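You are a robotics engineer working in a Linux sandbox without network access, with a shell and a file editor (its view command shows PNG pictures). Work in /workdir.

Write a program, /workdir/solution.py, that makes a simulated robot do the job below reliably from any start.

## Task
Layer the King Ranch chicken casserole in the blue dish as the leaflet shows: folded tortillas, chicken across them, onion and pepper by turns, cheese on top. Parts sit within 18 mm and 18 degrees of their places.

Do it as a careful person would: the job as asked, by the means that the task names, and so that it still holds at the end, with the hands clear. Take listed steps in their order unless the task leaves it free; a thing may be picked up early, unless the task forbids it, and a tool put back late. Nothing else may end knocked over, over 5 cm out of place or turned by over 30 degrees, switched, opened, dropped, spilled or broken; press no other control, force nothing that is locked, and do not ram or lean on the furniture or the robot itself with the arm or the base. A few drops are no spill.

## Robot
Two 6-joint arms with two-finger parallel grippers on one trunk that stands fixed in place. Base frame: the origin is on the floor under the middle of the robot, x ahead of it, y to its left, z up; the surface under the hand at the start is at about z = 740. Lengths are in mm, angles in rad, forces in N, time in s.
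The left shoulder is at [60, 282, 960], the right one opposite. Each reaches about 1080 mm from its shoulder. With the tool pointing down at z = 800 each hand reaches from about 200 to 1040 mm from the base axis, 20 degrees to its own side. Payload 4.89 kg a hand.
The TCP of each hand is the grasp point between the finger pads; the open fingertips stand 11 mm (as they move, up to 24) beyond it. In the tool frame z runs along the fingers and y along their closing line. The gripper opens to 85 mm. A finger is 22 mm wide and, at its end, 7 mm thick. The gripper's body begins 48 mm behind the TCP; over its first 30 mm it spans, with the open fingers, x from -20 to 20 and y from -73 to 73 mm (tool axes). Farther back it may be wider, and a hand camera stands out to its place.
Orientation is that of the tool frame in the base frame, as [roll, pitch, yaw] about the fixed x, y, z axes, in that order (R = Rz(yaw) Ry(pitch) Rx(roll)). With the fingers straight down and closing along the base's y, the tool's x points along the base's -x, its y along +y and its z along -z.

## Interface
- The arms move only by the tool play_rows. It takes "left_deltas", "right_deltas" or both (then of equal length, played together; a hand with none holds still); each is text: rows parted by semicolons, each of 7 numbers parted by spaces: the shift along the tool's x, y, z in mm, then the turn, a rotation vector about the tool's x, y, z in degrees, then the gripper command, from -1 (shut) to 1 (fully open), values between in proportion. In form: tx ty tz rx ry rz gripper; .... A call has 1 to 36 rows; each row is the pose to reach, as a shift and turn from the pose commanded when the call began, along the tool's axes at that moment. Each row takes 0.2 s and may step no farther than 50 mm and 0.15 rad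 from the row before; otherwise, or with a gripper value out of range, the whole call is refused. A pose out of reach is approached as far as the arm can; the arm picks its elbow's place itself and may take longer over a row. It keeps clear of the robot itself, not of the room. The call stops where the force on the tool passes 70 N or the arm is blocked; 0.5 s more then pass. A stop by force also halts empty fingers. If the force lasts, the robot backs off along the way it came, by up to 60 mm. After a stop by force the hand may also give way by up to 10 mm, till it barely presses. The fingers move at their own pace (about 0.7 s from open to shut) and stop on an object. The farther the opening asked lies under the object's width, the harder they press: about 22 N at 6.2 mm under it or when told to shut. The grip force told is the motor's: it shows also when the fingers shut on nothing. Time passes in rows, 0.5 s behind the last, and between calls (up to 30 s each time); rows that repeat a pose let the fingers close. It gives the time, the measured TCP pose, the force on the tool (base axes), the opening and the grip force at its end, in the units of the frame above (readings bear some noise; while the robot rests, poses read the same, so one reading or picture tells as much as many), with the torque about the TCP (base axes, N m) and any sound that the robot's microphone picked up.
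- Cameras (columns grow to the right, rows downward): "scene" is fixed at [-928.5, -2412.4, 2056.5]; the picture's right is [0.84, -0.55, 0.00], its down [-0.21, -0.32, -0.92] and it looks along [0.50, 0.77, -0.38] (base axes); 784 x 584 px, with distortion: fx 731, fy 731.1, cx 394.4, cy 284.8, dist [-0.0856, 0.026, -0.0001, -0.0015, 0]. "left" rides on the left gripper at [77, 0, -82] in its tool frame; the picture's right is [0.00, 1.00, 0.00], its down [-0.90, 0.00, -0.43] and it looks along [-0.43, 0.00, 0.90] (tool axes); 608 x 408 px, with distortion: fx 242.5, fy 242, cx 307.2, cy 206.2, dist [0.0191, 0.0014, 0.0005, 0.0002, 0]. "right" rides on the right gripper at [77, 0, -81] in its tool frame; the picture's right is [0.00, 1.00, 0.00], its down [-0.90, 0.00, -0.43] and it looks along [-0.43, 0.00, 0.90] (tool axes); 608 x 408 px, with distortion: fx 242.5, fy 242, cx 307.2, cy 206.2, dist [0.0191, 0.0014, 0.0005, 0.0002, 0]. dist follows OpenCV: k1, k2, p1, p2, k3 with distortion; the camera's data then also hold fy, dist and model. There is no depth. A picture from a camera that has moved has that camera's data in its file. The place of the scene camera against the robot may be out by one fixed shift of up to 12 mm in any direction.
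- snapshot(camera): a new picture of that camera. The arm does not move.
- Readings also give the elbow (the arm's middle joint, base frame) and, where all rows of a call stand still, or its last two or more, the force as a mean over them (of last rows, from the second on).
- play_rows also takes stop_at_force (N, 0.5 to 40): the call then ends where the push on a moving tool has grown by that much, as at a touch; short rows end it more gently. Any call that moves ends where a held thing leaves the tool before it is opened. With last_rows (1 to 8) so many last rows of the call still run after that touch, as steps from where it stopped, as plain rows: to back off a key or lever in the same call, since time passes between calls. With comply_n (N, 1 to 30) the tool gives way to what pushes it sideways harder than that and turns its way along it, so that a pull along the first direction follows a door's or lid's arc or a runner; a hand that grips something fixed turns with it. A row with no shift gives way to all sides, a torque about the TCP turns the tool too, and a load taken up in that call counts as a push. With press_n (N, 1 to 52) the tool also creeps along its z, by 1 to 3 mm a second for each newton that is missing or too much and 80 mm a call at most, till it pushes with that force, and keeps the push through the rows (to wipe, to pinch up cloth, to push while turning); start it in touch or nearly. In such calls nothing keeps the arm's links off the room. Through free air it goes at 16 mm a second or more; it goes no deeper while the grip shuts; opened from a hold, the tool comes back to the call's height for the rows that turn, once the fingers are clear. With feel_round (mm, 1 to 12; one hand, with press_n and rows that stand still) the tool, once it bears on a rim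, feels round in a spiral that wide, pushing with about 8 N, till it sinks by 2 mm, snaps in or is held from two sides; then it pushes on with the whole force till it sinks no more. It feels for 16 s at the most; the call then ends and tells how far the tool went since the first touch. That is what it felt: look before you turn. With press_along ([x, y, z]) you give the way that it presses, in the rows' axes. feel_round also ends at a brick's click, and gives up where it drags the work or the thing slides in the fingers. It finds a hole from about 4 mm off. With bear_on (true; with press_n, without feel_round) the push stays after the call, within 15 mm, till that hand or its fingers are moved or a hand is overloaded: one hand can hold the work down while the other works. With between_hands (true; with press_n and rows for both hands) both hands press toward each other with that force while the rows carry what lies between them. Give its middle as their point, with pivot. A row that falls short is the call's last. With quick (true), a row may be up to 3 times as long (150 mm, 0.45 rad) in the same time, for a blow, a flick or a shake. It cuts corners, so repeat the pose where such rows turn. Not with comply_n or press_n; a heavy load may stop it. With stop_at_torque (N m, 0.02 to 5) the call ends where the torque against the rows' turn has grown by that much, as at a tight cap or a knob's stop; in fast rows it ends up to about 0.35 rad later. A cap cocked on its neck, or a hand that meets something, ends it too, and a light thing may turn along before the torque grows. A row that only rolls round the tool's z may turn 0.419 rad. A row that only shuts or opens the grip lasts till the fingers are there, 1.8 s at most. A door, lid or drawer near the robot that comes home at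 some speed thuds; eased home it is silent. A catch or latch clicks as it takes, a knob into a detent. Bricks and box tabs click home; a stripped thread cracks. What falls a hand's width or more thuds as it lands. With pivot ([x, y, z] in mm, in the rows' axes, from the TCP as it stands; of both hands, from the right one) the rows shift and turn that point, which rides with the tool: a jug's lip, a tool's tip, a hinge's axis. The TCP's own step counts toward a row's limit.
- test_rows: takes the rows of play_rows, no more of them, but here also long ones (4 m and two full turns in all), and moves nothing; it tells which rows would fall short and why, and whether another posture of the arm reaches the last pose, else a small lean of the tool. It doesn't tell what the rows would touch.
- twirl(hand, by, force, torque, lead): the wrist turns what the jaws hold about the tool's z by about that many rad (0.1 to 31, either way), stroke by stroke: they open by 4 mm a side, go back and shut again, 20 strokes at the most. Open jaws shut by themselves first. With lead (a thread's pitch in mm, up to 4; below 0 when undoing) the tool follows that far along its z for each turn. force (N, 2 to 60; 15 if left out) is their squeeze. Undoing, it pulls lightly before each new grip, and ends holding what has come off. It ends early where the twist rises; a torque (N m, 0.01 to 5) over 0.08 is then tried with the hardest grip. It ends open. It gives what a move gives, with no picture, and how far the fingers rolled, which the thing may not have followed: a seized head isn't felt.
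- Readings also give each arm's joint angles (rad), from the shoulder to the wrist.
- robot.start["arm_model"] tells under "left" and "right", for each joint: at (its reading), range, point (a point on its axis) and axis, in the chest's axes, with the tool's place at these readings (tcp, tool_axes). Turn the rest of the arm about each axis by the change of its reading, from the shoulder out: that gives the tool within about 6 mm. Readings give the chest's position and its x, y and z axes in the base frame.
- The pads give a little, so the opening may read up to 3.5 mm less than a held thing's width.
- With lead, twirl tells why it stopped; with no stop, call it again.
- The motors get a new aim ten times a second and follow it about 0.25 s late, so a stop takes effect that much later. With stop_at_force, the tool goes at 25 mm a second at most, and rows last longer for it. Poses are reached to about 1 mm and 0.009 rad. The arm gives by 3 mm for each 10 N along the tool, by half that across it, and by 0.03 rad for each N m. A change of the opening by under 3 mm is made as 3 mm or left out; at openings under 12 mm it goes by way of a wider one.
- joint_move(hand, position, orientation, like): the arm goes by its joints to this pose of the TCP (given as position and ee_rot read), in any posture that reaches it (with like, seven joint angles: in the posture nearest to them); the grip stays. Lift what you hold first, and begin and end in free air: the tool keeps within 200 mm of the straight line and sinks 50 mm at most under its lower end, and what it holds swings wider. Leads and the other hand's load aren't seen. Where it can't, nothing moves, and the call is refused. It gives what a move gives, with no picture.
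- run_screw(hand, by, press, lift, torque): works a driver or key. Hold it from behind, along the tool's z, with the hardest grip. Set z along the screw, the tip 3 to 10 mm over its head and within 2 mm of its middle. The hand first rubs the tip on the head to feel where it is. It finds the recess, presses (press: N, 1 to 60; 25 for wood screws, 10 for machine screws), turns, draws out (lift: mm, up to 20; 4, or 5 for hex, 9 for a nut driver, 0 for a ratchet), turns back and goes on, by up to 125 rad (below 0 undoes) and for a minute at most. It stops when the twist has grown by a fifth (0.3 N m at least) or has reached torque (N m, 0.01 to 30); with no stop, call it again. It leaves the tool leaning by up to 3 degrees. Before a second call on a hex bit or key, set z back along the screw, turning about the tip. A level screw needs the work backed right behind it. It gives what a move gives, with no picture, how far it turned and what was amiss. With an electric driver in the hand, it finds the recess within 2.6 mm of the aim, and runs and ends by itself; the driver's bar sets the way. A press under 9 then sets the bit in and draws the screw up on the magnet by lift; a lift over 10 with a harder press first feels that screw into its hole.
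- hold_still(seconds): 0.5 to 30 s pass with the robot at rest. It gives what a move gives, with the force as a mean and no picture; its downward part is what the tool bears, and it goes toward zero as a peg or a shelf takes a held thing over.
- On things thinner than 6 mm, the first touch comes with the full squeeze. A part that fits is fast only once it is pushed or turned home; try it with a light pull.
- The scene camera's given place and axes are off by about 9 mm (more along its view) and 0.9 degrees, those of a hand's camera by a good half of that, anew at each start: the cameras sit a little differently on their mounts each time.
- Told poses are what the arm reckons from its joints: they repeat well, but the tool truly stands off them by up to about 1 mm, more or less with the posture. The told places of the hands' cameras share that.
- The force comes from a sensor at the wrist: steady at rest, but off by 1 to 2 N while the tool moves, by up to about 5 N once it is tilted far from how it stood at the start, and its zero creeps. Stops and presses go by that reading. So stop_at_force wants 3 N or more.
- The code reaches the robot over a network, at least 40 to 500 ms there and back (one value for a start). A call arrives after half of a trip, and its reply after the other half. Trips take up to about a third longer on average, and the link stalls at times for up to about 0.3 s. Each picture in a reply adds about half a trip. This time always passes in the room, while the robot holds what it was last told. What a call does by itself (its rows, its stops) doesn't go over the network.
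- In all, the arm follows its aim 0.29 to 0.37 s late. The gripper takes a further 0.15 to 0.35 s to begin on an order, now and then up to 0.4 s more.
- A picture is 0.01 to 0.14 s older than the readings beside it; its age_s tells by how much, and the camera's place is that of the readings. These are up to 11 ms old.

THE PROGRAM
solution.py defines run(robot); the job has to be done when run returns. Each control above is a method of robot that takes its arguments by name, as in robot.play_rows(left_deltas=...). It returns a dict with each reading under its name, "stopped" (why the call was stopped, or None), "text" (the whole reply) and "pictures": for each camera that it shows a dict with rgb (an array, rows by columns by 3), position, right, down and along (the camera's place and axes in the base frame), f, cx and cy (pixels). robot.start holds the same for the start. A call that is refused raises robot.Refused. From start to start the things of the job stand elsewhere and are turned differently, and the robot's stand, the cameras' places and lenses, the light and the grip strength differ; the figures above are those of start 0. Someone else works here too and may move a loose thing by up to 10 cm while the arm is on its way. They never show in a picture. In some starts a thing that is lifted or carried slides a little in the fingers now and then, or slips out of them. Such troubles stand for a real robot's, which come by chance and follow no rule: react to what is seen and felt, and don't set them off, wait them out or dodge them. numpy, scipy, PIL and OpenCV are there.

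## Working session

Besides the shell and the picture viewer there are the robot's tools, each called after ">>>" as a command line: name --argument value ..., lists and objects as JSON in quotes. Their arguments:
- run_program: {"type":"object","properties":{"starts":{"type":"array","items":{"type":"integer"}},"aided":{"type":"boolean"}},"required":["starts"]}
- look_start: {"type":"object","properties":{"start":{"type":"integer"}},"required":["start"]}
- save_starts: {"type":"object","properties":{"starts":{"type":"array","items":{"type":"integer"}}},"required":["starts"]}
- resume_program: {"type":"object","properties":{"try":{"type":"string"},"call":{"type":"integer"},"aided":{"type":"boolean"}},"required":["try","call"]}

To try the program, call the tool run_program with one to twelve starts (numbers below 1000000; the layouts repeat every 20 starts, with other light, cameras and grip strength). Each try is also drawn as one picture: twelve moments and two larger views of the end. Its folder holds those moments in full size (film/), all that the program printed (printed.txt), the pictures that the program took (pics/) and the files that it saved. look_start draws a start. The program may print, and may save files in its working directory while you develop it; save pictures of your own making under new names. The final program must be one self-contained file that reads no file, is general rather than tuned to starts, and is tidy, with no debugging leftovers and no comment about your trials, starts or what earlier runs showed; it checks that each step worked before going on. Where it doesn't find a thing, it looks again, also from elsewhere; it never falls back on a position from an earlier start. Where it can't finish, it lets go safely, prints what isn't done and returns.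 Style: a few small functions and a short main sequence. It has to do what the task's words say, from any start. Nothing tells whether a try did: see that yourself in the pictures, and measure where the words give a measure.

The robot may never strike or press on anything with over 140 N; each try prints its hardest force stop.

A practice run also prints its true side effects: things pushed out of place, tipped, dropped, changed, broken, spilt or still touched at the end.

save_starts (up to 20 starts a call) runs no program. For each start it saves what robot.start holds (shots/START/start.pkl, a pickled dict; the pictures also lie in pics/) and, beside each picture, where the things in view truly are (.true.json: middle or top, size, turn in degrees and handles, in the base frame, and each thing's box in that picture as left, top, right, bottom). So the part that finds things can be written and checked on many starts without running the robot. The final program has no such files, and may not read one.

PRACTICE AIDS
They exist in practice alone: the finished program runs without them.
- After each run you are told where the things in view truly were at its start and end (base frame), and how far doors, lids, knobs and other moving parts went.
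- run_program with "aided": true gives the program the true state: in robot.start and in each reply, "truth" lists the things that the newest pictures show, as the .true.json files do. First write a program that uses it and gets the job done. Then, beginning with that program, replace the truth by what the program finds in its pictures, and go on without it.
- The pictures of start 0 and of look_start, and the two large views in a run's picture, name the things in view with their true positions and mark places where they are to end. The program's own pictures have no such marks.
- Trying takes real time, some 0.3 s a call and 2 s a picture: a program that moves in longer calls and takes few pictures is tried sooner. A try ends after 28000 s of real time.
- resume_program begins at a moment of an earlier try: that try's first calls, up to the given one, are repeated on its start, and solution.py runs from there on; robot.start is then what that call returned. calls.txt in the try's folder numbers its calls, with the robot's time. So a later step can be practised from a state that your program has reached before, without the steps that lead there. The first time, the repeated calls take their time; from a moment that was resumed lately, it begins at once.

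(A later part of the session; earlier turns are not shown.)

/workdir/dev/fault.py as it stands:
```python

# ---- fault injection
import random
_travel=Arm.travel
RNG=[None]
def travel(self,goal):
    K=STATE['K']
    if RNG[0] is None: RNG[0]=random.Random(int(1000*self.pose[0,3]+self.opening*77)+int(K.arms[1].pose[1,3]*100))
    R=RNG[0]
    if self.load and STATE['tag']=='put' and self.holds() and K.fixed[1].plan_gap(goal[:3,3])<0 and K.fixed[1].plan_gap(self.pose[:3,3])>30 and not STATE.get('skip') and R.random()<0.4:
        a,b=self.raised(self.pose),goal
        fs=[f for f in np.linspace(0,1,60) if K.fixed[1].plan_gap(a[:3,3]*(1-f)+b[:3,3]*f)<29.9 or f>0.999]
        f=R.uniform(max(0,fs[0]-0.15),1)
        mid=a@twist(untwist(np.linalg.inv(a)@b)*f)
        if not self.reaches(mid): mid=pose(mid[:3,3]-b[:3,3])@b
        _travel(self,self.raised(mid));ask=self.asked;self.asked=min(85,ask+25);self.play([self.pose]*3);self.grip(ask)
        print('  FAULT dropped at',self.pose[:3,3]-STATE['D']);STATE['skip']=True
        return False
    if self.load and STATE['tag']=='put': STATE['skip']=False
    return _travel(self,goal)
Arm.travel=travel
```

```bash
cd /workdir/runs; tail -n +16 012_start9/log.txt | grep -vE "^  (truth|seen)" | cut -c1-200 | tail -42; for s in 5 13 6; do echo "== $s"; grep -E "SLID|STOP|False|GONE|SEARCH|REGRASP|None|short|RESULT|END|Trace|DRAG|ASTRAY" 012_start$s/log.txt | cut -c1-190 | head -22; done
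```

```text
  plan 2 tortilla@[  0.  32. 769.] y-0 t0 -> left cost 8.0 open 64 tilt 9 held [-0.   0.  19.6]  cpu 0
#85 t=227 examine tortilla@[-15.3 224.6 762.2] y0 t1 0.94 err [ 0.7 -0.1  1.2] tilt 0
  plan 1 tortilla@[  0.  32. 769.] y-0 t0 -> left cost 8.1 open 64 tilt 9 held [-0.   0.  19.6]  cpu 0
   grip 46.0 -> 48.0 4.7N
   STOP 91 pick stopped in row 3 (left hand): the held thing left the tool; the comman [613.7, 197.7, 806.3] [0.0, 0.4, -0.5] 45.2 0.2
  pick True last 0.87 0.7
  ASTRAY None ['tortilla@[-15.3 221.7 761.6] y0 t0 0.99 err [ 0.8 -0.1  0.6] tilt 0'] cpu 3
  ASTRAY True ['tortilla@[  1.  -94.5 770. ] y-1 t1 1.02 err [ 1.  -1.3  1. ] tilt 0', 'tortilla@[  0.4  93.1 769.4] y-0 t1 1.01 err [0.4 0.3 0.4] tilt 0'] cpu 3
  ASTRAY None [] cpu 8
  plan 1 tortilla@[  0.  32. 769.] y-0 t0 -> left cost 7.5 open 64 tilt 11 held [-0.   0.  18.6]  cpu 0
  ASTRAY None ['tortilla@[365.  338.7 747.2] y90 t0 1.01 err [ 2.1 -0.1  0.2] tilt 0'] cpu 1
#114 t=292 examine GONE tortilla@[267.9 351.6 754.8] y90 t19 None None
  plan 1 tortilla@[  0.  32. 769.] y-0 t0 -> left cost 10.7 open 64 tilt 8 held [-0.   0.  19.6]  cpu 0
#120 t=302 examine tortilla@[365.3 338.9 746.5] y90 t0 0.98 err [ 2.3  0.1 -0.5] tilt 0
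  plan 1 tortilla@[  0.  32. 769.] y-0 t0 -> left cost 12.5 open 64 tilt 8 held [-0.   0.  20.6]  cpu 0
   STOP 125 pick stopped in row 2 (left hand): the held thing left the tool; the comman [992.1, 308.8, 770.5] [1.2, 1.3, 1.1] 46.4 0.2
   grip 46.0 -> 46.4 0.2N
   grip 43.0 -> 43.6 0.6N
   grip 64.0 -> 63.6 0.1N
  pick False last 0.89 1.4
  plan 1 tortilla@[  0.  32. 769.] y-0 t0 -> left cost 12.5 open 64 tilt 8 held [-0.   0.  20.6]  cpu 0
#133 t=333 examine tortilla@[377.7 338.6 746.5] y90 t1 0.99 err [ 2.8  0.8 -0.5] tilt 0
  plan 1 tortilla@[  0.  32. 769.] y-0 t0 -> None cpu 1
  DRAG tortilla@[377.7 338.6 746.5] y90 t1 cpu 0
  plan 1 tortilla@[  0.  32. 769.] y-0 t0 -> None cpu 1
Traceback (most recent call last):
  File "solution.py", line 1186, in run
    try: _run(Proxy(robot))
         ~~~~^^^^^^^^^^^^^^
  File "solution.py", line 1104, in run
    kitchen.lay(*layers[0])
    ~~~~~~~~~~~^^^^^^^^^^^^
  File "solution.py", line 1089, in lay
    self.bring(place, spare)
    ~~~~~~~~~~^^^^^^^^^^^^^^
  File "solution.py", line 1062, in bring
    part, arm, _ = self.plan(spare, place) or (part, self.arms[part.centre[1] > self.dish[1, 3]], None)
                                                     ~~~~~~~~~^^^^^^^^^^^^^^^^^^^^^^^^^^^^^^^^^^
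TypeError: tuple indices must be integers or slices, not numpy.bool

RESULT worst 501 ['tortilla 61 0 0', 'tortilla 61 -1 0', 'chicken 307 70 0', 'chicken 292 70 0', 'chicken 195 70 0', 'chicken 170 70 0', 'onion 501 69 0', 'green pepper 396 -69 90', 'onion 309 69 0', 
END t=345 cpu=87
== 5
  ASTRAY True ['tortilla@[  0.4 -93.9 768.9] y-0 t1 1.06 err [-1.2  0.4 -0.1] tilt 0', 'tortilla@[  0.9  31.9 768.1] y0 t1 1.05 err [-0.8  1.2 -0.9] tilt 0', 'tortilla@[  1.   93.9 767.5] y-
  ASTRAY None [] cpu 8
  SEARCH [4, 4, 5, 1, 1, 3]
  ASTRAY None ['onion@[-131.8 -223.8  755.7] y96 t3 0.97 err [-3.5  1.5  1.7] tilt 21'] cpu 2
#269 t=656 examine GONE onion@[-375.4  -92.4  760.9] y-85 t33 None None
  pick False last 0.88 3.4
  pick False last 0.90 3.5
  pick False last 0.88 3.5
  pick False last 0.87 3.2
  pick False last 0.84 3.5
   STOP 451 put stopped in row 5 (left hand): the held thing left the tool; the comman [655.2, 27.7, 864.3] [1.1, 1.0, 0.3] 73.9 0.1
  put None
  ASTRAY None ['cheese@[131.3  14.  758.7] y96 t0 1.00 err [-3.3  1.3 -0.3] tilt 0'] cpu 2
  ASTRAY True ['cheese@[ -2.   85.5 811.6] y90 t1 0.89 err [-2.7 -0.2 -1.4] tilt 0', 'cheese@[ -1.2 -85.1 812. ] y89 t0 0.89 err [-1.9  2.2 -1. ] tilt 0'] cpu 1
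  ASTRAY None [] cpu 6
RESULT worst 4 []
END t=1153 cpu=199
== 13
   STOP 83 pick stopped in row 3 (left hand): the held thing left the tool; the comman [901.5, 371.2, 795.3] [-1.3, -0.6, -0.5] 46.5 0.0
  ASTRAY None ['tortilla@[269.3 350.4 753.1] y90 t20 0.96 err [ 0.3  0.1 -0.9] tilt 21'] cpu 1
   STOP 101 pick stopped in row 3 (left hand): the held thing left the tool; the comman [614.8, 248.1, 804.5] [-0.6, -0.7, -0.5] 42.8 0.1
  ASTRAY None ['tortilla@[-15.6 219.6 761.3] y1 t0 0.99 err [-0.6 -0.7  0.3] tilt 0'] cpu 5
  ASTRAY True ['tortilla@[ -0.5 -95.2 769.2] y-1 t1 1.04 err [ 0.5 -0.4  0.2] tilt 0', 'tortilla@[ -0.1  93.4 769.2] y-0 t1 1.00 err [-0.2  0.1  0.2] tilt 0'] cpu 3
  ASTRAY None ['tortilla@[-15.8 222.4 761.2] y3 t1 0.75 err [-0.8  2.1  0.2] tilt 0'] cpu 9
   STOP 145 pick stopped in row 3 (left hand): the held thing left the tool; the comman [614.6, 244.1, 804.7] [-0.1, -0.6, -0.6] 42.5 0.0
  ASTRAY None ['tortilla@[-15.3 214.9 761.4] y0 t0 0.98 err [-0.3 -0.3  0.4] tilt 0'] cpu 5
  ASTRAY True ['tortilla@[  1.5  31.8 769.3] y-1 t1 1.05 err [ 0.5 -0.4  0.3] tilt 0', 'tortilla@[ -0.2 -95.4 769.5] y-1 t1 1.04 err [ 0.8 -0.6  0.5] tilt 0', 'tortilla@[  0.   93.  769.4] y
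  ASTRAY None [] cpu 9
  ASTRAY True ['tortilla@[ -0.4 -95.1 769.5] y-1 t2 1.05 err [ 0.6 -0.3  0.5] tilt 0', 'tortilla@[  1.4  32.1 769.4] y-1 t1 1.04 err [ 0.4 -0.2  0.4] tilt 0', 'tortilla@[ -0.   93.2 769.4] y
  ASTRAY None [] cpu 10
  SEARCH [4, 4, 3, 1, 1, 3]
  plan 1 green pepper@[  0.1  49.  801. ] y-0 t0 -> left cost 1.4 open 28 tilt 2 held [-38.9  -0.   23.9] REGRASP cpu 0
  plan 1 green pepper@[  0.1  49.  801. ] y-0 t0 -> left cost 1.6 open 28 tilt 1 held [38.9 -0.  23.9] REGRASP cpu 0
  put None
RESULT worst 3 []
END t=1183 cpu=202
== 6
  pick False last 0.55 5.7
   inhand err [-0.7 -0.8  4. ] yaw -1 tilt 5 5 SLID
   SLIDE seen [6. 0. 0.]
   inhand err [-6.7 -0.4  3.5] yaw -1 tilt 5 5 SLID
   ease short 1.6
   STOP 278 put stopped in row 6 (left hand): the held thing left the tool; the comman [689.0, 337.5, 870.0] [-0.2, 0.2, -0.3] 6.5 0.1
  put None
  ASTRAY None ['red pepper@[120.6 397.7 760.3] y-170 t0 0.96 err [-0.9 -0.2 -0.7] tilt 0'] cpu 2
RESULT worst 7 []
END t=879 cpu=124
```

```bash
cd /workdir/runs; grep -vE "^  (truth|seen)" 012_start5/log.txt | grep -B4 -A9 -m1 "pick False" | cut -c1-150; grep -vE "^  (truth|seen)" 012_start5/log.txt | grep -B6 "SEARCH" | cut -c1-120;  grep -vE "^  (truth|seen)" 012_start13/log.txt | grep -A12 -m1 "REGRASP" | cut -c1-130; grep -h examine 012*/log.txt | grep -v GONE | sed 's/.*examine \([a-z ]*\)@.* t\([0-9]*\) .*err \[\(.*\)\] tilt \(.*\)/\1 \2 \4 \3/' | sed 's/green pep/pep/; s/red pep/pep/' | awk '{d=$2-$3; if (d>4||d<-4||$4>2.5||$4<-2.5||$6>2||$6<-2) print}' | tr '\n' ';'
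```

```text
  plan 1 onion@[ -0.2 -98.  801. ] y-0 t0 -> right cost 11.5 open 58 tilt 29 held [-0.   0.  23.6]  cpu 2
   grip 40.8 -> 41.3 0.3N
   grip 37.8 -> 37.7 0.4N
   grip 58.0 -> 58.3 0.1N
  pick False last 0.88 3.4
  plan 2 onion@[ -0.2 -98.  801. ] y-0 t0 -> right cost 9.3 open 58 tilt 18 held [-0.   0.  18.6]  cpu 2
#289 t=706 examine onion@[  73.7 -428.   754.1] y-52 t18 0.98 err [-2.   1.3 -1.9] tilt 17
  plan 1 onion@[ -0.2 -98.  801. ] y-0 t0 -> right cost 9.3 open 58 tilt 18 held [-0.   0.  18.6]  cpu 2
   grip 40.8 -> 43.2 4.9N
  pick True last 0.99 1.8
   inhand err [-2.6  1.2  0.9] yaw 0 tilt 22 20 
   grip 49.0 -> 49.2 0.0N
  put onion@[ -0.2 -95.5 801. ] y-0 t0
  plan 1 red pepper@[ -0.1 -49.  801. ] y-0 t0 -> left cost 4.2 open 23 tilt 0 held [-0.  8. 20.]  cpu 0
  pick True last 0.88 0.8
   inhand err [-1.8 -1.1 -0.8] yaw 0 tilt 10 5 
   grip 55.0 -> 54.7 0.1N
  put tortilla@[  0.1  32.  769. ] y-0 t0
  ASTRAY True ['tortilla@[  0.4 -93.9 768.9] y-0 t1 1.06 err [-1.2  0.4 -0.1] tilt 0', 'tortilla@[  0.9  31.9 768.1] y0 
  ASTRAY None [] cpu 8
  SEARCH [4, 4, 5, 1, 1, 3]
  plan 1 green pepper@[  0.1  49.  801. ] y-0 t0 -> left cost 1.4 open 28 tilt 2 held [-38.9  -0.   23.9] REGRASP cpu 0
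#316 t=786 examine green pepper@[ 10.3 430.9 750.6] y169 t89 0.97 err [ 0.3 -0.3 -1.4] tilt 90
  plan 1 green pepper@[  0.1  49.  801. ] y-0 t0 -> left cost 1.6 open 28 tilt 1 held [38.9 -0.  23.9] REGRASP cpu 0
   grip 12.0 -> 13.5 4.6N
  pick True last 0.99 2.0
  put None
   inhand err [-0.8 -1.1 -0.7] yaw 1 tilt 32 32 
   grip 19.0 -> 18.5 0.0N
  put green pepper@[ 10.6 340.  761. ] y180 t0
  plan 1 green pepper@[  0.1  49.  801. ] y-0 t0 -> left cost 1.6 open 23 tilt 0 held [-0. -8. 20.]  cpu 0
#334 t=844 examine green pepper@[  8.6 331.2 760.5] y178 t0 0.98 err [-0.4 -0.  -0.5] tilt 0
  plan 1 green pepper@[  0.1  49.  801. ] y-0 t0 -> left cost 1.6 open 23 tilt 0 held [-0. -8. 20.]  cpu 0
   grip 7.0 -> 9.2 16.4N
onion 27 28  0.1  0.3 -2.2;onion 29 21 -2.3  0.6  1.8;pepper 0 0 -2.6  1.8 -1.5;onion 30 22 -3.   0.3  1. ;onion 30 22 -2.7  0.3  1.3;onion 31 23 -3.1  0.3  1.6;onion 31 23 -3.   1.1  2.1;onion 32 24 -2.7  1.   2.8;tortilla 1 0  2.8  0.8 -0.5;
```

```bash
cd /workdir/dev; ls -la; cat build.sh; wc -l p*.py; cat p1_geom.py p2_shapes.py
```

```text
total 112
drwxr-xr-x 2 agent agent  4096 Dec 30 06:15 .
drwxr-xr-x 7 agent agent  4096 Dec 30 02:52 ..
-rwxr-xr-x 1 agent agent   253 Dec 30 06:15 build.sh
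-rw-r--r-- 1 agent agent  5935 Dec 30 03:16 corr.pkl
-rw-r--r-- 1 agent agent   599 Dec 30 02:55 data.py
-rw-r--r-- 1 agent agent  6090 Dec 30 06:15 debug.py
-rw-r--r-- 1 agent agent  1059 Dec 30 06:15 fault.py
-rw-r--r-- 1 agent agent  2856 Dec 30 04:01 lib.py
-rw-r--r-- 1 agent agent  2557 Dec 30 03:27 p1_geom.py
-rw-r--r-- 1 agent agent  7832 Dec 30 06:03 p2_shapes.py
-rw-r--r-- 1 agent agent  8633 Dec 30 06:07 p3_see.py
-rw-r--r-- 1 agent agent  8254 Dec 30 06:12 p4_find.py
-rw-r--r-- 1 agent agent  6520 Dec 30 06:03 p5_arm.py
-rw-r--r-- 1 agent agent  6425 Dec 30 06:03 p6_plan.py
-rw-r--r-- 1 agent agent 14877 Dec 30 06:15 p7_work.py
-rw-r--r-- 1 agent agent  3006 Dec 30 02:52 tour.py
#!/bin/bash
cd /workdir/dev; cat p[0-9]_*.py > ../solution.py; [ "$1" = clean ] || cat debug.py >> ../solution.py; [ "$1" = fault ] && cat fault.py >> ../solution.py; python -c "import ast;ast.parse(open('../solution.py').read())"; wc -l ../solution.py
   83 p1_geom.py
  153 p2_shapes.py
  160 p3_see.py
  162 p4_find.py
  131 p5_arm.py
  120 p6_plan.py
  300 p7_work.py
 1109 total
"""Layer the King Ranch chicken casserole in the blue dish, as the leaflet shows."""
from collections import namedtuple
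from functools import lru_cache
from itertools import product

import cv2
import numpy as np
from scipy.ndimage import gaussian_filter1d
from scipy.spatial import cKDTree
from scipy.spatial.transform import Rotation

TABLE = 740.0
DOWN = np.diag([-1.0, 1.0, -1.0, 1.0])


# ---------------------------------------------------------------- geometry

@lru_cache(maxsize=1024)
def turned(*angles):
    return Rotation.from_euler("ZYX", angles, degrees=True).as_matrix()


def pose(at=(0, 0, 0), yaw=0.0, pitch=0.0, roll=0.0):
    """A 4 x 4 pose from a position and turns in degrees about z, y and x."""
    matrix = np.eye(4)
    matrix[:3, :3], matrix[:3, 3] = turned(float(yaw), float(pitch), float(roll)), at
    return matrix


def twist(step):
    """A 4 x 4 pose from a shift (mm) and a rotation vector (degrees)."""
    matrix = pose(step[:3])
    matrix[:3, :3] = Rotation.from_rotvec(step[3:], degrees=True).as_matrix()
    return matrix


def untwist(matrix):
    return np.r_[matrix[:3, 3], Rotation.from_matrix(matrix[:3, :3]).as_rotvec(degrees=True)]


def carry(matrix, points):
    return points @ matrix[:3, :3].T + matrix[:3, 3]


def wrap(degrees):
    return (degrees + 180) % 360 - 180


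def heading(vector):
    return np.degrees(np.arctan2(vector[1], vector[0]))


def unit(vectors):
    return vectors / np.maximum(np.linalg.norm(vectors, axis=-1, keepdims=True), 1e-9)


def tilt(matrix):
    return np.degrees(np.arccos(min(1.0, abs(matrix[2, 2]))))


def arc(radius, first, last, centre=(0, 0), count=24):
    angles = np.radians(np.linspace(first, last, count))
    return np.c_[np.cos(angles), np.sin(angles)] * radius + centre


def rounded(length, width, radius=0.5):
    x, y = length / 2 - radius, width / 2 - radius
    corners = ((x, y), (-x, y), (-x, -y), (x, -y))
    return np.vstack([arc(radius, 90 * i, 90 * i + 90, c, 6) for i, c in enumerate(corners)])


def resample(corners, step):
    """Evenly spaced points round a closed polygon."""
    ring = np.vstack([corners, corners[:1]])
    run = np.r_[0, np.cumsum(np.linalg.norm(np.diff(ring, axis=0), axis=1))]
    at = np.linspace(0, run[-1], int(run[-1] / step), endpoint=False)
    return np.c_[np.interp(at, run, ring[:, 0]), np.interp(at, run, ring[:, 1])]


def outward(outline):
    """The normals of an anticlockwise outline."""
    along = unit(np.roll(outline, -1, 0) - np.roll(outline, 1, 0))
    return np.c_[along[:, 1], -along[:, 0]]


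# ---------------------------------------------------------------- shapes

class Shape:
    """An outline in the x-y plane, extruded along z about its middle.

    profile lists the boxes (z, half length, lowest y, highest y) that the outline is scaled into
    for a body with rounded sides. tint weighs the logarithms of red, green and blue into a channel
    in which the body is brighter than what lies round it.
    """

    def __init__(self, corners, height, tint=None, profile=None, hole=None):
        self.outline, self.height, self.tint = resample(corners, 2.0), height, tint
        (x, y), (half, high), low = self.outline.T, self.outline.max(0), self.outline[:, 1].min()
        levels = np.linspace(-height / 2, height / 2, 4)
        self.rings = np.array([np.c_[x * length / half, np.interp(y, (low, high), span), np.full(len(x), z)]
                               for z, length, *span in profile or [(z, half, low, high) for z in levels]])
        self.hull = np.vstack([np.insert(self.outline[::2], 2, z, 1) for z in levels])
        self.extent = np.abs(self.hull).max(0)
        self.origin = corners.min(0) - 30
        inside = np.zeros(np.ceil(np.ptp(corners, axis=0) * 2 + 120).astype(int)[::-1], np.uint8)
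        polygons = [np.rint((p - self.origin) * 2).astype(np.int32) for p in (corners, hole) if p is not None]
        cv2.fillPoly(inside, polygons, 1)
        self.field = (cv2.distanceTransform(1 - inside, cv2.DIST_L2, 5)
                      - cv2.distanceTransform(inside, cv2.DIST_L2, 5)) / 2

    def gap(self, points):
        """The distance of points from the body, negative inside and 30 mm at the most."""
        cells = np.rint((points[..., :2] - self.origin) * 2).astype(int)
        cells = np.clip(cells, 0, np.array(self.field.shape[::-1]) - 1)
        side, face = self.field[cells[..., 1], cells[..., 0]], np.abs(points[..., 2]) - self.height / 2
        outside = np.hypot(np.maximum(side, 0), np.maximum(face, 0))
        return np.minimum(outside + np.minimum(np.maximum(side, face), 0), 30)


class Food(Shape):
    """A kind of part.

    colour is the logarithm of its green and its blue over its red, less the sauce's. Its seats are
    where the jaws can take it: (a pose with y across the part, the width there, how poor a hold it is).
    The jaws close by pinch under that width, which gives a gentle grip of about 6 N.
    """

    def __init__(self, name, colour, pinch, seats, *args, **kwargs):
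        super().__init__(*args, **kwargs)
        self.name, self.colour, self.pinch, self.seats = name, np.array(colour), pinch, seats


class Solid:
    """A shape at a pose."""

    def __init__(self, shape, at):
        self.shape, self.pose = shape, at

    @property
    def centre(self):
        return self.pose[:3, 3]

    def hull(self):
        return carry(self.pose, self.shape.hull)

    def gap(self, points):
        return self.shape.gap((points - self.centre) @ self.pose[:3, :3])

    def plan_gap(self, points):
        """The distance of points from the body as seen from above."""
        return self.gap(points * (1, 1, 0) + (0, 0, self.centre[2]))


def gap(points, solids):
    """The distance of each point from the table or the nearest of the solids."""
    nearest = np.minimum(points[..., 2] - TABLE, 30.0)
    for solid in solids:
        local = (points - solid.centre) @ solid.pose[:3, :3]
        near = (np.abs(local) < solid.shape.extent + 15).all(-1)
        if near.any():
            nearest[near] = np.minimum(nearest[near], solid.shape.gap(local[near]))
    return nearest


def oval(length, width, power):
    circle = arc(1, 0, 360, count=61)[:-1]
    return np.sign(circle) * np.abs(circle) ** (2 / power) * (length / 2, width / 2)


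def seats(width, shifts, yaw=0, poorness=0):
    return [(pose(yaw=yaw) @ pose((x, 0, 0)), width, poorness + abs(x) / 6) for x in shifts]


# Each food has its length along x; onion and pepper bulge toward -y, a tortilla's flap opens to +y.
PEPPER_OUTLINE = np.vstack([arc(74, 230, 310, (0, 61.5)), arc(65, 310, 230, (0, 61.5))])
PEPPER_SEATS = [(pose((0, 61.5, 0), turn) @ pose((0, -69.5, 0)), 9, abs(turn) / 8)
                for turn in (0, 12, -12, 24, -24, 34, -34)]
TORTILLA = Food("tortilla", (0.12, 0.16), 4, seats(50, (0, 15, -15, 32, -32)),
                np.vstack([arc(70.5, -21, 21), arc(70.5, 159, 201)]), 14, tint=(-3.0, 3.25, 0),
                profile=[(-7, 70.4, -23, 25.3), (-2.5, 67.7, -25.1, 25.1), (1.2, 62.5, -23.6, 22.5)])
CHICKEN = Food("chicken", (0.01, 0.0), 3.5, seats(45, (0, 10, -10, 20, -20)),
               oval(114.5, 46.4, 2.8), 18, tint=(2.4, -1.5, 0),
               profile=[(-8, 56.3, -22, 22), (-3, 57.3, -23.2, 23.2), (3, 57.3, -23.2, 23.2), (8, 54.3, -21, 21)])
ONION = Food("onion", (0.19, 0.42), 3.2, seats(44, (0, 6, -6)), arc(44, 180, 360, (0, 22)), 14, tint=(-2.0, 1.9, 0.4))
GREEN_PEPPER = Food("green pepper", (0.45, 0.07), 2, PEPPER_SEATS, PEPPER_OUTLINE, 14, tint=(-1.2, 1.5, -0.3))
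RED_PEPPER = Food("red pepper", (-0.73, -0.6), 2, PEPPER_SEATS, PEPPER_OUTLINE, 14, tint=(1.2, -1.2, 0))
CHEESE = Food("cheese", (-0.17, -0.7), 2.5, seats(50, (0, 13, -13, 26, -26)) + seats(76, (0, 12, -12), 90, 2),
              rounded(76, 50), 10, tint=(0.9, 0.1, -0.8))
PEPPERS = (GREEN_PEPPER, RED_PEPPER)
FOODS = (TORTILLA, CHICKEN, ONION, *PEPPERS, CHEESE)

DISH = Shape(rounded(186, 286, 22), 72, tint=(-0.7, 0, 0.7), hole=rounded(166, 266, 12),
             profile=[(-36, 90, -140, 140), (-30, 93, -143, 143), (31, 93, -143, 143), (35, 91, -141, 141)])
SAUCE = Shape(rounded(166, 266, 12), 8, tint=(0.7, 0, -0.7), profile=[(4, 83, -133, 133)])
HANDLE = Shape(rounded(80, 26), 12)
BOARD = Shape(rounded(360, 820, 10), 14, tint=(1.5, -2.5, 0))
LEAFLET = Shape(rounded(297, 420), 80, tint=(-1, 0, 1.1), profile=[(40, 148.5, -210, 210)])

# The leaflet's layers: the height of the layer's underside over the dish's foot, and each
# part's x, y and turn about the dish's middle. Places next to a wall come first.
RECIPE = (
    (8, [(TORTILLA, 0, y, 0) for y in (96, -96, 32, -32)]),
    (22, [(CHICKEN, x, y, 90) for y in (62, -62) for x in (34, -34)]),
    (40, [(ONION, 0, 98, 0), (GREEN_PEPPER, 0, 49, 0), (ONION, 0, -98, 0), (RED_PEPPER, 0, -49, 0), (ONION, 0, 0, 0)]),
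    (54, [(CHEESE, 0, y, 90) for y in (88, -88, 0)]),
)

FLANK = np.array([[0, 0, 1, 0], [1, 0, 0, 0], [0, 1, 0, 0], [0, 0, 0, 1.0]])
CAMERA_AT = np.array([77.0, 0.0, -82.0])
HOUSING = np.vstack([np.insert(resample(rounded(166, 90), 10) + (22, 0), 2, z, 1) for z in (-74, -110, -160)]
                    + [np.insert(arc(70, 0, 345), 2, z, 1) for z in (-200, -250, -300)])


def fingertip(opening):
    """How far the fingertips stand beyond the TCP: they swing on 57.5 mm links."""
    return np.sqrt(57.5 ** 2 - (opening / 2 - 5.5) ** 2) - 33


@lru_cache(maxsize=None)
def fingers(opening):
    """The pads and their linkages in the tool frame, for a whole number of millimetres."""
    root = (opening / 2, fingertip(opening))
    pad = np.array([(0, 0), (0, -38), (12, -38), (12, -6.5), (7, -6), (7, 0)]) + root
    link = np.array([(0, -38), (-3, -46), (0, 0), (0, 0), (0, 0), (32, -52), (27, -44), (13, -38)]) + root
    link[2:5] = (5, -72), (5, -90), (67, root[1] - 95)
    shapes = Shape(pad, 22), Shape(link, 36)
    return [Solid(shape, pose(yaw=yaw) @ FLANK) for shape in shapes for yaw in (0, 180)]


@lru_cache(maxsize=None)
def hand(opening):
    """Points on the outside of the hand, in the tool frame."""
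    corners = [(x, side * (opening / 2 + y), fingertip(opening) - z) for x in (-11, 0, 11) for side in (1, -1)
               for y, z in ((0, 0), (7, 0), (12, 6.5))]
    points = np.vstack([finger.hull() for finger in fingers(opening)])
    return np.vstack([corners, points[(np.abs(points[:, 1]) > opening / 2 + 2) | (points[:, 2] > 0)], HOUSING])
```

```bash
cd /workdir/dev; cat p3_see.py p4_find.py
```

```text
# ---------------------------------------------------------------- seeing

class View:
    """A hand camera's picture, with the pose of the camera and the pixels that the hand hides."""

    def __init__(self, picture, tool, opening, correction, cast, bias=0):
        self.picture, self.cast = picture, cast
        self.told = pose(np.subtract(picture["position"], bias))
        self.told[:3, :3] = Rotation.from_matrix(
            np.c_[picture["right"], picture["down"], picture["along"]]).as_matrix()
        self.pose = self.told @ correction
        self.log = np.log(cv2.GaussianBlur(picture["rgb"].astype(np.float32), (0, 0), 0.8) + 10)
        hidden = np.zeros(self.log.shape[:2], np.uint8)
        for finger in fingers(round(opening)):
            hidden |= self.silhouette(finger.shape, tool @ finger.pose)[0]
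        hidden[-45:] = 1
        self.clear = 1 - cv2.dilate(hidden, np.ones((15, 15), np.uint8), borderValue=1)

    def project(self, points, camera=None):
        camera = self.pose if camera is None else camera
        local = (points - camera[:3, 3]) @ camera[:3, :3]
        x, y = np.moveaxis(np.clip(local[..., :2] / np.maximum(local[..., 2:], 1), -4, 4), -1, 0)
        lens, square = self.picture, x * x + y * y
        k1, k2, p1, p2, k3 = lens["dist"]
        scale = 1 + square * (k1 + square * (k2 + square * k3))
        return np.stack([lens["cx"] + lens["f"] * (x * scale + 2 * p1 * x * y + p2 * (square + 2 * x * x)),
                         lens["cy"] + lens["fy"] * (y * scale + 2 * p2 * x * y + p1 * (square + 2 * y * y))], -1)

    def shows(self, point):
        local = (point - self.pose[:3, 3]) @ self.pose[:3, :3]
        return 60 < local[2] < 600 and sample(self.clear, self.project(point)[None, None]).any()

    def colour(self, solid):
        """The solid's green and blue over its red, as logarithms; None where glare hides them."""
        inside = self.log[(self.silhouette(solid.shape, solid.pose)[0] & self.clear) > 0]
        unclipped = inside[inside.max(1) < np.log(258)]
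        if len(unclipped) <= len(inside) * 0.4:
            return None
        return np.median(unclipped[:, 1:] - unclipped[:, :1], 0) - self.cast

    def channel(self, shape, pixels):
        """The pixels in the shape's tint, and what to take off them so that a food stands out from the blue dish."""
        logs = sample(self.log, pixels)
        blue = np.maximum(logs[..., 2] - logs[..., 0] - np.float32(self.cast[1] + 0.65), 0)
        return logs @ np.float32(shape.tint), 5 * blue * (shape in FOODS)

    def silhouette(self, shape, at):
        """The mask that the shape covers, and the pixels of its skin."""
        rings = self.project(carry(at, shape.rings))
        mask = np.zeros(self.log.shape[:2], np.uint8)
        for share in np.linspace(0, len(rings) - 1, 5 * len(rings) - 4):
            lower, weight = int(share), share % 1
            ring = rings[lower] * (1 - weight) + rings[min(lower + 1, len(rings) - 1)] * weight
            cv2.fillPoly(mask, [np.rint(ring * 8).astype(np.int32)], 1, shift=3)
        return cv2.morphologyEx(mask, cv2.MORPH_CLOSE, np.ones((3, 3), np.uint8)), rings.reshape(-1, 2)


def sample(image, pixels):
    pixels = pixels.astype(np.float32)
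    return cv2.remap(image, pixels[..., 0], pixels[..., 1], cv2.INTER_LINEAR, borderMode=cv2.BORDER_REPLICATE)


def in_sight(points, eye, solids):
    """Which points can be seen from the eye past the solids."""
    rays = points[:, None] + unit(eye - points)[:, None] * np.arange(6, 120, 4)[:, None]
    return gap(rays, solids).min(1) > 0.5


class Edges:
    """Where a view shows the edges that a solid's silhouette should have, within reach (mm)."""

    def __init__(self, view, solid, reach, blockers):
        mask, pixels = view.silhouette(solid.shape, solid.pose)
        contours = cv2.findContours(mask, cv2.RETR_EXTERNAL, cv2.CHAIN_APPROX_NONE)[0]
        contour = max(contours, key=len)[::-1, 0].astype(float) if contours else np.zeros((1, 2))
        normals = outward(gaussian_filter1d(contour, 2, axis=0, mode="wrap"))[::3]
        nearest = cKDTree(pixels).query(contour[::3] + normals)[1]
        per_mm = view.picture["f"] / max((solid.centre - view.pose[:3, 3]) @ view.pose[:3, 2], 60)
        span = int(reach * per_mm) + 3
        steps = np.arange(-span, span + 1)
        lines = pixels[nearest, None] + normals[:, None] * steps[:, None]
        channel, blue = view.channel(solid.shape, lines)
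        channel = gaussian_filter1d(channel - blue * (blue[:, span + 3, None] > 0), 0.7, axis=0, mode="wrap")
        clear = sample(view.clear, lines)
        fall = -gaussian_filter1d(channel, 1.0, axis=1, order=1, mode="nearest") * clear
        likely = np.maximum(fall, 0) * np.exp(-2 * (steps / span) ** 2)
        near_peak = np.abs(steps - steps[likely.argmax(1), None]) <= 2
        weights = np.maximum(fall, 1e-6) ** 3 * near_peak
        shift = (weights * steps).sum(1) / weights.sum(1)
        anchors = solid.shape.rings.reshape(-1, 3)[nearest]
        seen = (clear[:, span] > 0) & (sample(view.clear, contour[None, ::3])[0] > 0)
        seen &= in_sight(carry(solid.pose, anchors), view.pose[:3, 3], blockers)
        self.view, self.share, self.grain = view, seen.mean() * (len(contour) > 30), max(1, per_mm / 1.3)
        self.anchors, self.normals = anchors[seen], normals[seen]
        self.found = (pixels[nearest] + normals * shift[:, None])[seen]
        self.strength = np.clip((fall * near_peak).max(1) / 0.04, 0, 1)[seen]

    def misfit(self, at, camera=None):
        return ((self.view.project(carry(at, self.anchors), camera) - self.found) * self.normals).sum(1) / self.grain


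def solve(misfit, weights, values, slack, scale):
    """Robust least squares for values that are expected to lie within about slack of zero."""
    first = misfit(values)
    slopes = np.array([(misfit(values + 0.1 * step) - first) / 0.1 for step in np.eye(len(values))]).T
    prior, change = np.diag(4 / np.square(slack)), np.zeros(len(values))
    for softness in (3, 2, 1, 1):
        trust = weights / (scale ** 2 + ((first + slopes @ change) / softness) ** 2) / 4
        change = -np.linalg.solve((slopes.T * trust) @ slopes + prior, slopes.T @ (trust * first) + prior @ values)
    return values + change


def fit(solid, views, blockers, slack, reaches=(12, 9, 6, 5, 4, 3, 3)):
    """The solid moved onto its edges in the views, and the share of its outline that agrees."""
    def moved(values):
        return solid.pose @ twist(values[:6])

    def misfit(values):
        at = moved(values)
        return np.concatenate([e.misfit(at) for e in edges]) + values[6]

    values = np.zeros(7)
    for reach in reaches:
        edges = [Edges(view, Solid(solid.shape, moved(values)), reach, blockers) for view in views]
        strength = np.concatenate([e.strength for e in edges])
        stiff = np.r_[1, 1, 1, 0.05, 0.05, 1, 1] if reach > 5 else 1
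        values = solve(misfit, strength, values, np.r_[slack, 0.5] * stiff, 0.3 + reach / 4)
    agreement = (strength / (1 + (misfit(values) / 1.8) ** 4)).sum() / max(len(strength), 1)
    return Solid(solid.shape, moved(values)), agreement * min(1, max(e.share for e in edges) / 0.5)


def furniture(dish):
    """The dish's wall, sauce and handles, and the board that it stands on."""
    parts = ((DISH, (0, 0, 36)), (SAUCE, (0, 0, 4)), (HANDLE, (0, 153, 60)), (HANDLE, (0, -153, 60)),
             (BOARD, (70, 0, -7)))
    return [Solid(shape, dish @ pose(at)) for shape, at in parts]


def calibrate(views, dish):
    """Fit the dish's place and the error of the camera's mount together to views of the dish."""
    def placed(values):
        return dish @ pose((*values[:2], 0), values[2])

    def misfit(values):
        solids, correction = furniture(placed(values)), twist(values[3:9])
        return np.concatenate([e.misfit(solids[i].pose, e.view.told @ correction) + values[9 + i]
                               for i, e in edges])

    values = np.zeros(11)
    for reach in (20, 20, 14, 9, 6, 4, 3, 2):
        wall, sauce, *rest = furniture(placed(values))
        for view in views:
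            view.pose = view.told @ twist(values[3:9])
        edges = [(i, Edges(view, solid, reach, blockers)) for view in views
                 for i, (solid, blockers) in enumerate(((wall, rest[:2]), (sauce, [wall])))]
        strength = np.concatenate([e.strength for _, e in edges])
        values = solve(misfit, strength, values, np.r_[30, 30, 10, 7, 7, 12, 0.8, 0.8, 0.8, 1, 1], 0.3 + reach / 4)
    return placed(values), twist(values[3:9]), np.mean(np.abs(misfit(values)) < 1.6)


# ---------------------------------------------------------------- finding

CELL = 3.0
SCAN_HEIGHT = 9
FLAT, FREE = (20, 20, 1, 1, 1, 20), (20, 20, 15, 40, 25, 20)


@lru_cache(maxsize=None)
def template(shape, yaw):
    """The slopes that the shape's outline leaves in a plan view."""
    outline = shape.outline @ pose(yaw=yaw)[:2, :2].T
    half = int(np.hypot(*shape.extent[:2]) / CELL) + 1
    slopes = np.zeros((2 * half + 1, 2 * half + 1, 2), np.float32)
    np.add.at(slopes, tuple(np.rint(outline / CELL).astype(int).T + half), -outward(outline) / len(outline))
    return slopes


def scan(view, shapes, low, high, hidden=()):
    """Rough poses (score, solid) of the shapes in a box, seen in a plan view at the box's floor."""
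    grid = np.stack(np.meshgrid(*(np.arange(low[i], high[i], CELL) for i in (0, 1)), low[2], indexing="ij"), -1)
    grid = grid[:, :, 0]
    pixels, clear = view.project(grid), view.clear.copy()
    for solid in hidden:
        clear &= 1 - view.silhouette(solid.shape, solid.pose)[0]
    valid = (sample(clear, pixels) > 0) & (np.linalg.norm(grid - view.pose[:3, 3], axis=-1) < 650)
    if valid.sum() < 100:
        return []
    window = np.ix_(*(np.arange(at.min(), at.max() + 1) for at in np.nonzero(valid)))
    guesses = []
    for shape in shapes:
        plan = cv2.GaussianBlur(np.subtract(*view.channel(shape, pixels[window])), (0, 0), 0.9)
        slopes = np.stack(np.gradient(plan), -1)
        slopes *= valid[window][..., None] / np.sqrt((slopes ** 2).sum(-1, keepdims=True) + 0.06 ** 2)
        half = len(template(shape, 0)) // 2
        slopes = np.pad(slopes, ((half, half), (half, half), (0, 0)))
        yaws = range(0, 360 if shape in (ONION, *PEPPERS) else 180, 10)
        scores = np.array([cv2.matchTemplate(slopes, template(shape, yaw), cv2.TM_CCORR) for yaw in yaws])
        best = scores.max(0)
        for i, j in np.argwhere((best > 0.4) & (best == cv2.dilate(best, np.ones((15, 15))))):
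            guesses.append((best[i, j], Solid(shape, pose(grid[window][i, j], yaws[scores[:, i, j].argmax()]))))
    return sorted(guesses, key=lambda guess: -guess[0])


def colour_match(view, solid):
    """1 where the picture has the food's colour inside its outline, falling toward 0 for others."""
    colour = view.colour(solid)
    if colour is None:
        return 0.0 if solid.shape in PEPPERS else 0.95
    spread = np.array([0.03, 0.1]) + 0.2 * np.abs(solid.shape.colour)
    return np.exp(-max(0, np.linalg.norm((colour - solid.shape.colour) / spread) - 1.3) ** 2 / 4)


def flap_outward(part, views):
    """The tortilla turned so that the curved edge of its flap lies toward +y."""
    def crease(at):
        lines = np.stack([arc(radius, 35, 145, (0, -50), 40) for radius in np.arange(64, 78)], 1)
        total = 0
        for view in views:
            pixels = view.project(carry(at, np.insert(lines, 2, 5, 2)))
            bend = gaussian_filter1d(sample(view.log, pixels).mean(2), 1.2, axis=1, order=2)[:, 3:-3]
            total += (np.abs(gaussian_filter1d(bend, 1.5, axis=0)).max(1) * sample(view.clear, pixels).min(1)).sum()
        return total

    return Solid(TORTILLA, max((part.pose, part.pose @ pose(yaw=180)), key=crease))


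def postures(guess, eye, board):
    """The ways in which a guessed part may lie, the likeliest first: (pose, slack of the fit)."""
    def at_height(z):
        at = guess.pose.copy()
        at[:3, 3] += (guess.centre - eye) * (z - guess.centre[2]) / (guess.centre[2] - eye[2])
        return at

    floor = guess.centre[2] - SCAN_HEIGHT if board.plan_gap(guess.centre) < 0 else TABLE
    lying = at_height(floor + guess.shape.height / 2)
    yield from ((lying, FLAT), (lying, FREE))
    edge = board.plan_gap(guess.centre + np.insert(arc(10, 0, 345), 2, 0, 1))
    if abs(edge.mean()) < 29:
        downhill, leaning = pose(yaw=15 * edge.argmax()), at_height(TABLE + 17)
        leaning[:3, :3] = (downhill @ pose(pitch=22) @ downhill.T @ leaning)[:3, :3]
        yield leaning, FREE
    if guess.shape in PEPPERS:
        yield from ((at_height(floor + 12) @ pose(roll=roll), (20, 20, 20, 10, 20, 25)) for roll in (90, -90))
    for pitch, roll in ((24, 0), (-24, 0), (0, 28), (0, -28)):
        yield at_height(floor + 18) @ pose(pitch=pitch, roll=roll), FREE


def refine(shape, starts, views, fixed, neighbours=()):
    """How sure the best fit from these starts is, and the part as fitted."""
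    board, blockers, fits = fixed[4], [fixed[0], *neighbours], []
    for at, slack in starts:
        part, sure = fit(Solid(shape, at), views, blockers, slack)
        if 0.5 < sure and tilt(part.pose) > 12:
            part, sure = fit(part, views, blockers, slack, (5, 5, 4, 3))
        sunk = max(-gap(part.hull(), fixed).min() - 2, 0)
        part.pose[2, 3] += sunk
        fits.append((sure + 0.03 * (slack is FLAT) - 0.02 * sunk - 0.001 * min(tilt(part.pose), 20), part))
        sure, part = max(fits, key=lambda entry: entry[0])
        if sure > (0.99, 0.95, 0.85)[min(len(fits), 3) - 1] + 0.1 * (shape in PEPPERS and len(fits) in (3, 4)):
            break
        if sure < 0.25 and shape not in PEPPERS:
            break
    if tilt(part.pose) > 55 and (part.centre - board.centre) / BOARD.extent ** 2 @ part.pose[:3, 2] < 0:
        part.pose = part.pose @ pose(pitch=180)
    return sure * max(colour_match(view, part) for view in views), part


def overlap(one, other):
    """Whether two solids take up much the same room."""
    outlines = [cv2.convexHull(np.float32(part.hull()[:, :2])) for part in (one, other)]
    return cv2.intersectConvexConvex(*outlines)[0] > 0.55 * min(map(cv2.contourArea, outlines))


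def find(views, boxes, known, fixed):
    """The parts that the views show in the boxes or near their known places, the surest first."""
    fitted, tried = [], []
    for old in known:
        seeing = [view for view in views if view.shows(old.centre)]
        laid = fixed[1].plan_gap(old.centre) < 0 and tilt(old.pose) < 4
        if seeing:
            starts = [(old.pose, slack) for slack in ((FLAT,) if laid else (FLAT, FREE))]
            sure, part = refine(old.shape, starts, seeing, fixed, [other for other in known if other is not old])
            fitted.append((sure + 0.1 * laid, part))
    guesses = [(score * colour_match(view, guess) ** 0.5, guess, view)
               for view, box in product(views, boxes) for score, guess in scan(view, *box)]
    for score, guess, view in sorted(guesses, key=lambda entry: -entry[0]):
        repeat = sum(guess.shape is old.shape and np.linalg.norm(guess.centre - old.centre) < 15 for old in tried)
        if score < 0.55 or repeat > 1 or any(sure > 0.85 and overlap(guess, part) for sure, part in fitted):
            continue
        tried.append(guess)
        seeing = [v for v in views if v is view or v.shows(guess.centre)]
        fitted.append(refine(guess.shape, postures(guess, view.pose[:3, 3], fixed[4]), seeing, fixed))
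    parts = []
    for sure, part in sorted(fitted, key=lambda entry: -entry[0]):
        if sure > 0.72 and not any(overlap(part, other) for other in parts):
            parts.append(flap_outward(part, views) if part.shape is TORTILLA else part)
            parts[-1].sure = sure
    return parts


def find_load(view, tool, load):
    """The held part in the tool's frame, moved to where the view shows it if it has slid along the pads."""
    def slid(shift):
        return Solid(load.shape, pose((shift, 0, 0)) @ load.pose)

    def agreement(shift):
        part, sure = fit(Solid(load.shape, tool @ slid(shift).pose), [view], [], (0.7,) * 6, (4, 3))
        return sure * colour_match(view, part)

    shifts = np.arange(-45, 46, 3)
    scores = np.array([agreement(shift) for shift in shifts])
    clearly = scores.max() > max(0.5, scores[np.abs(shifts) <= 3].max() + 0.08)
    return slid(shifts[scores.argmax()]) if clearly else load


def find_leaflet(views, dish):
    """The leaflet that leans behind the board."""
    guesses = [dish @ pose((275, y, -12), pitch=-60) @ pose((148.5, 0, -40)) for y in (0, -100, 100)]
    fits = [fit(Solid(LEAFLET, at), views, [], (30, 60, 20, 0.1, 0.1, 0.1), (60, 50, 40, 25, 15, 8, 5)) for at in guesses]
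    return max(fits, key=lambda result: result[1])[0]
```

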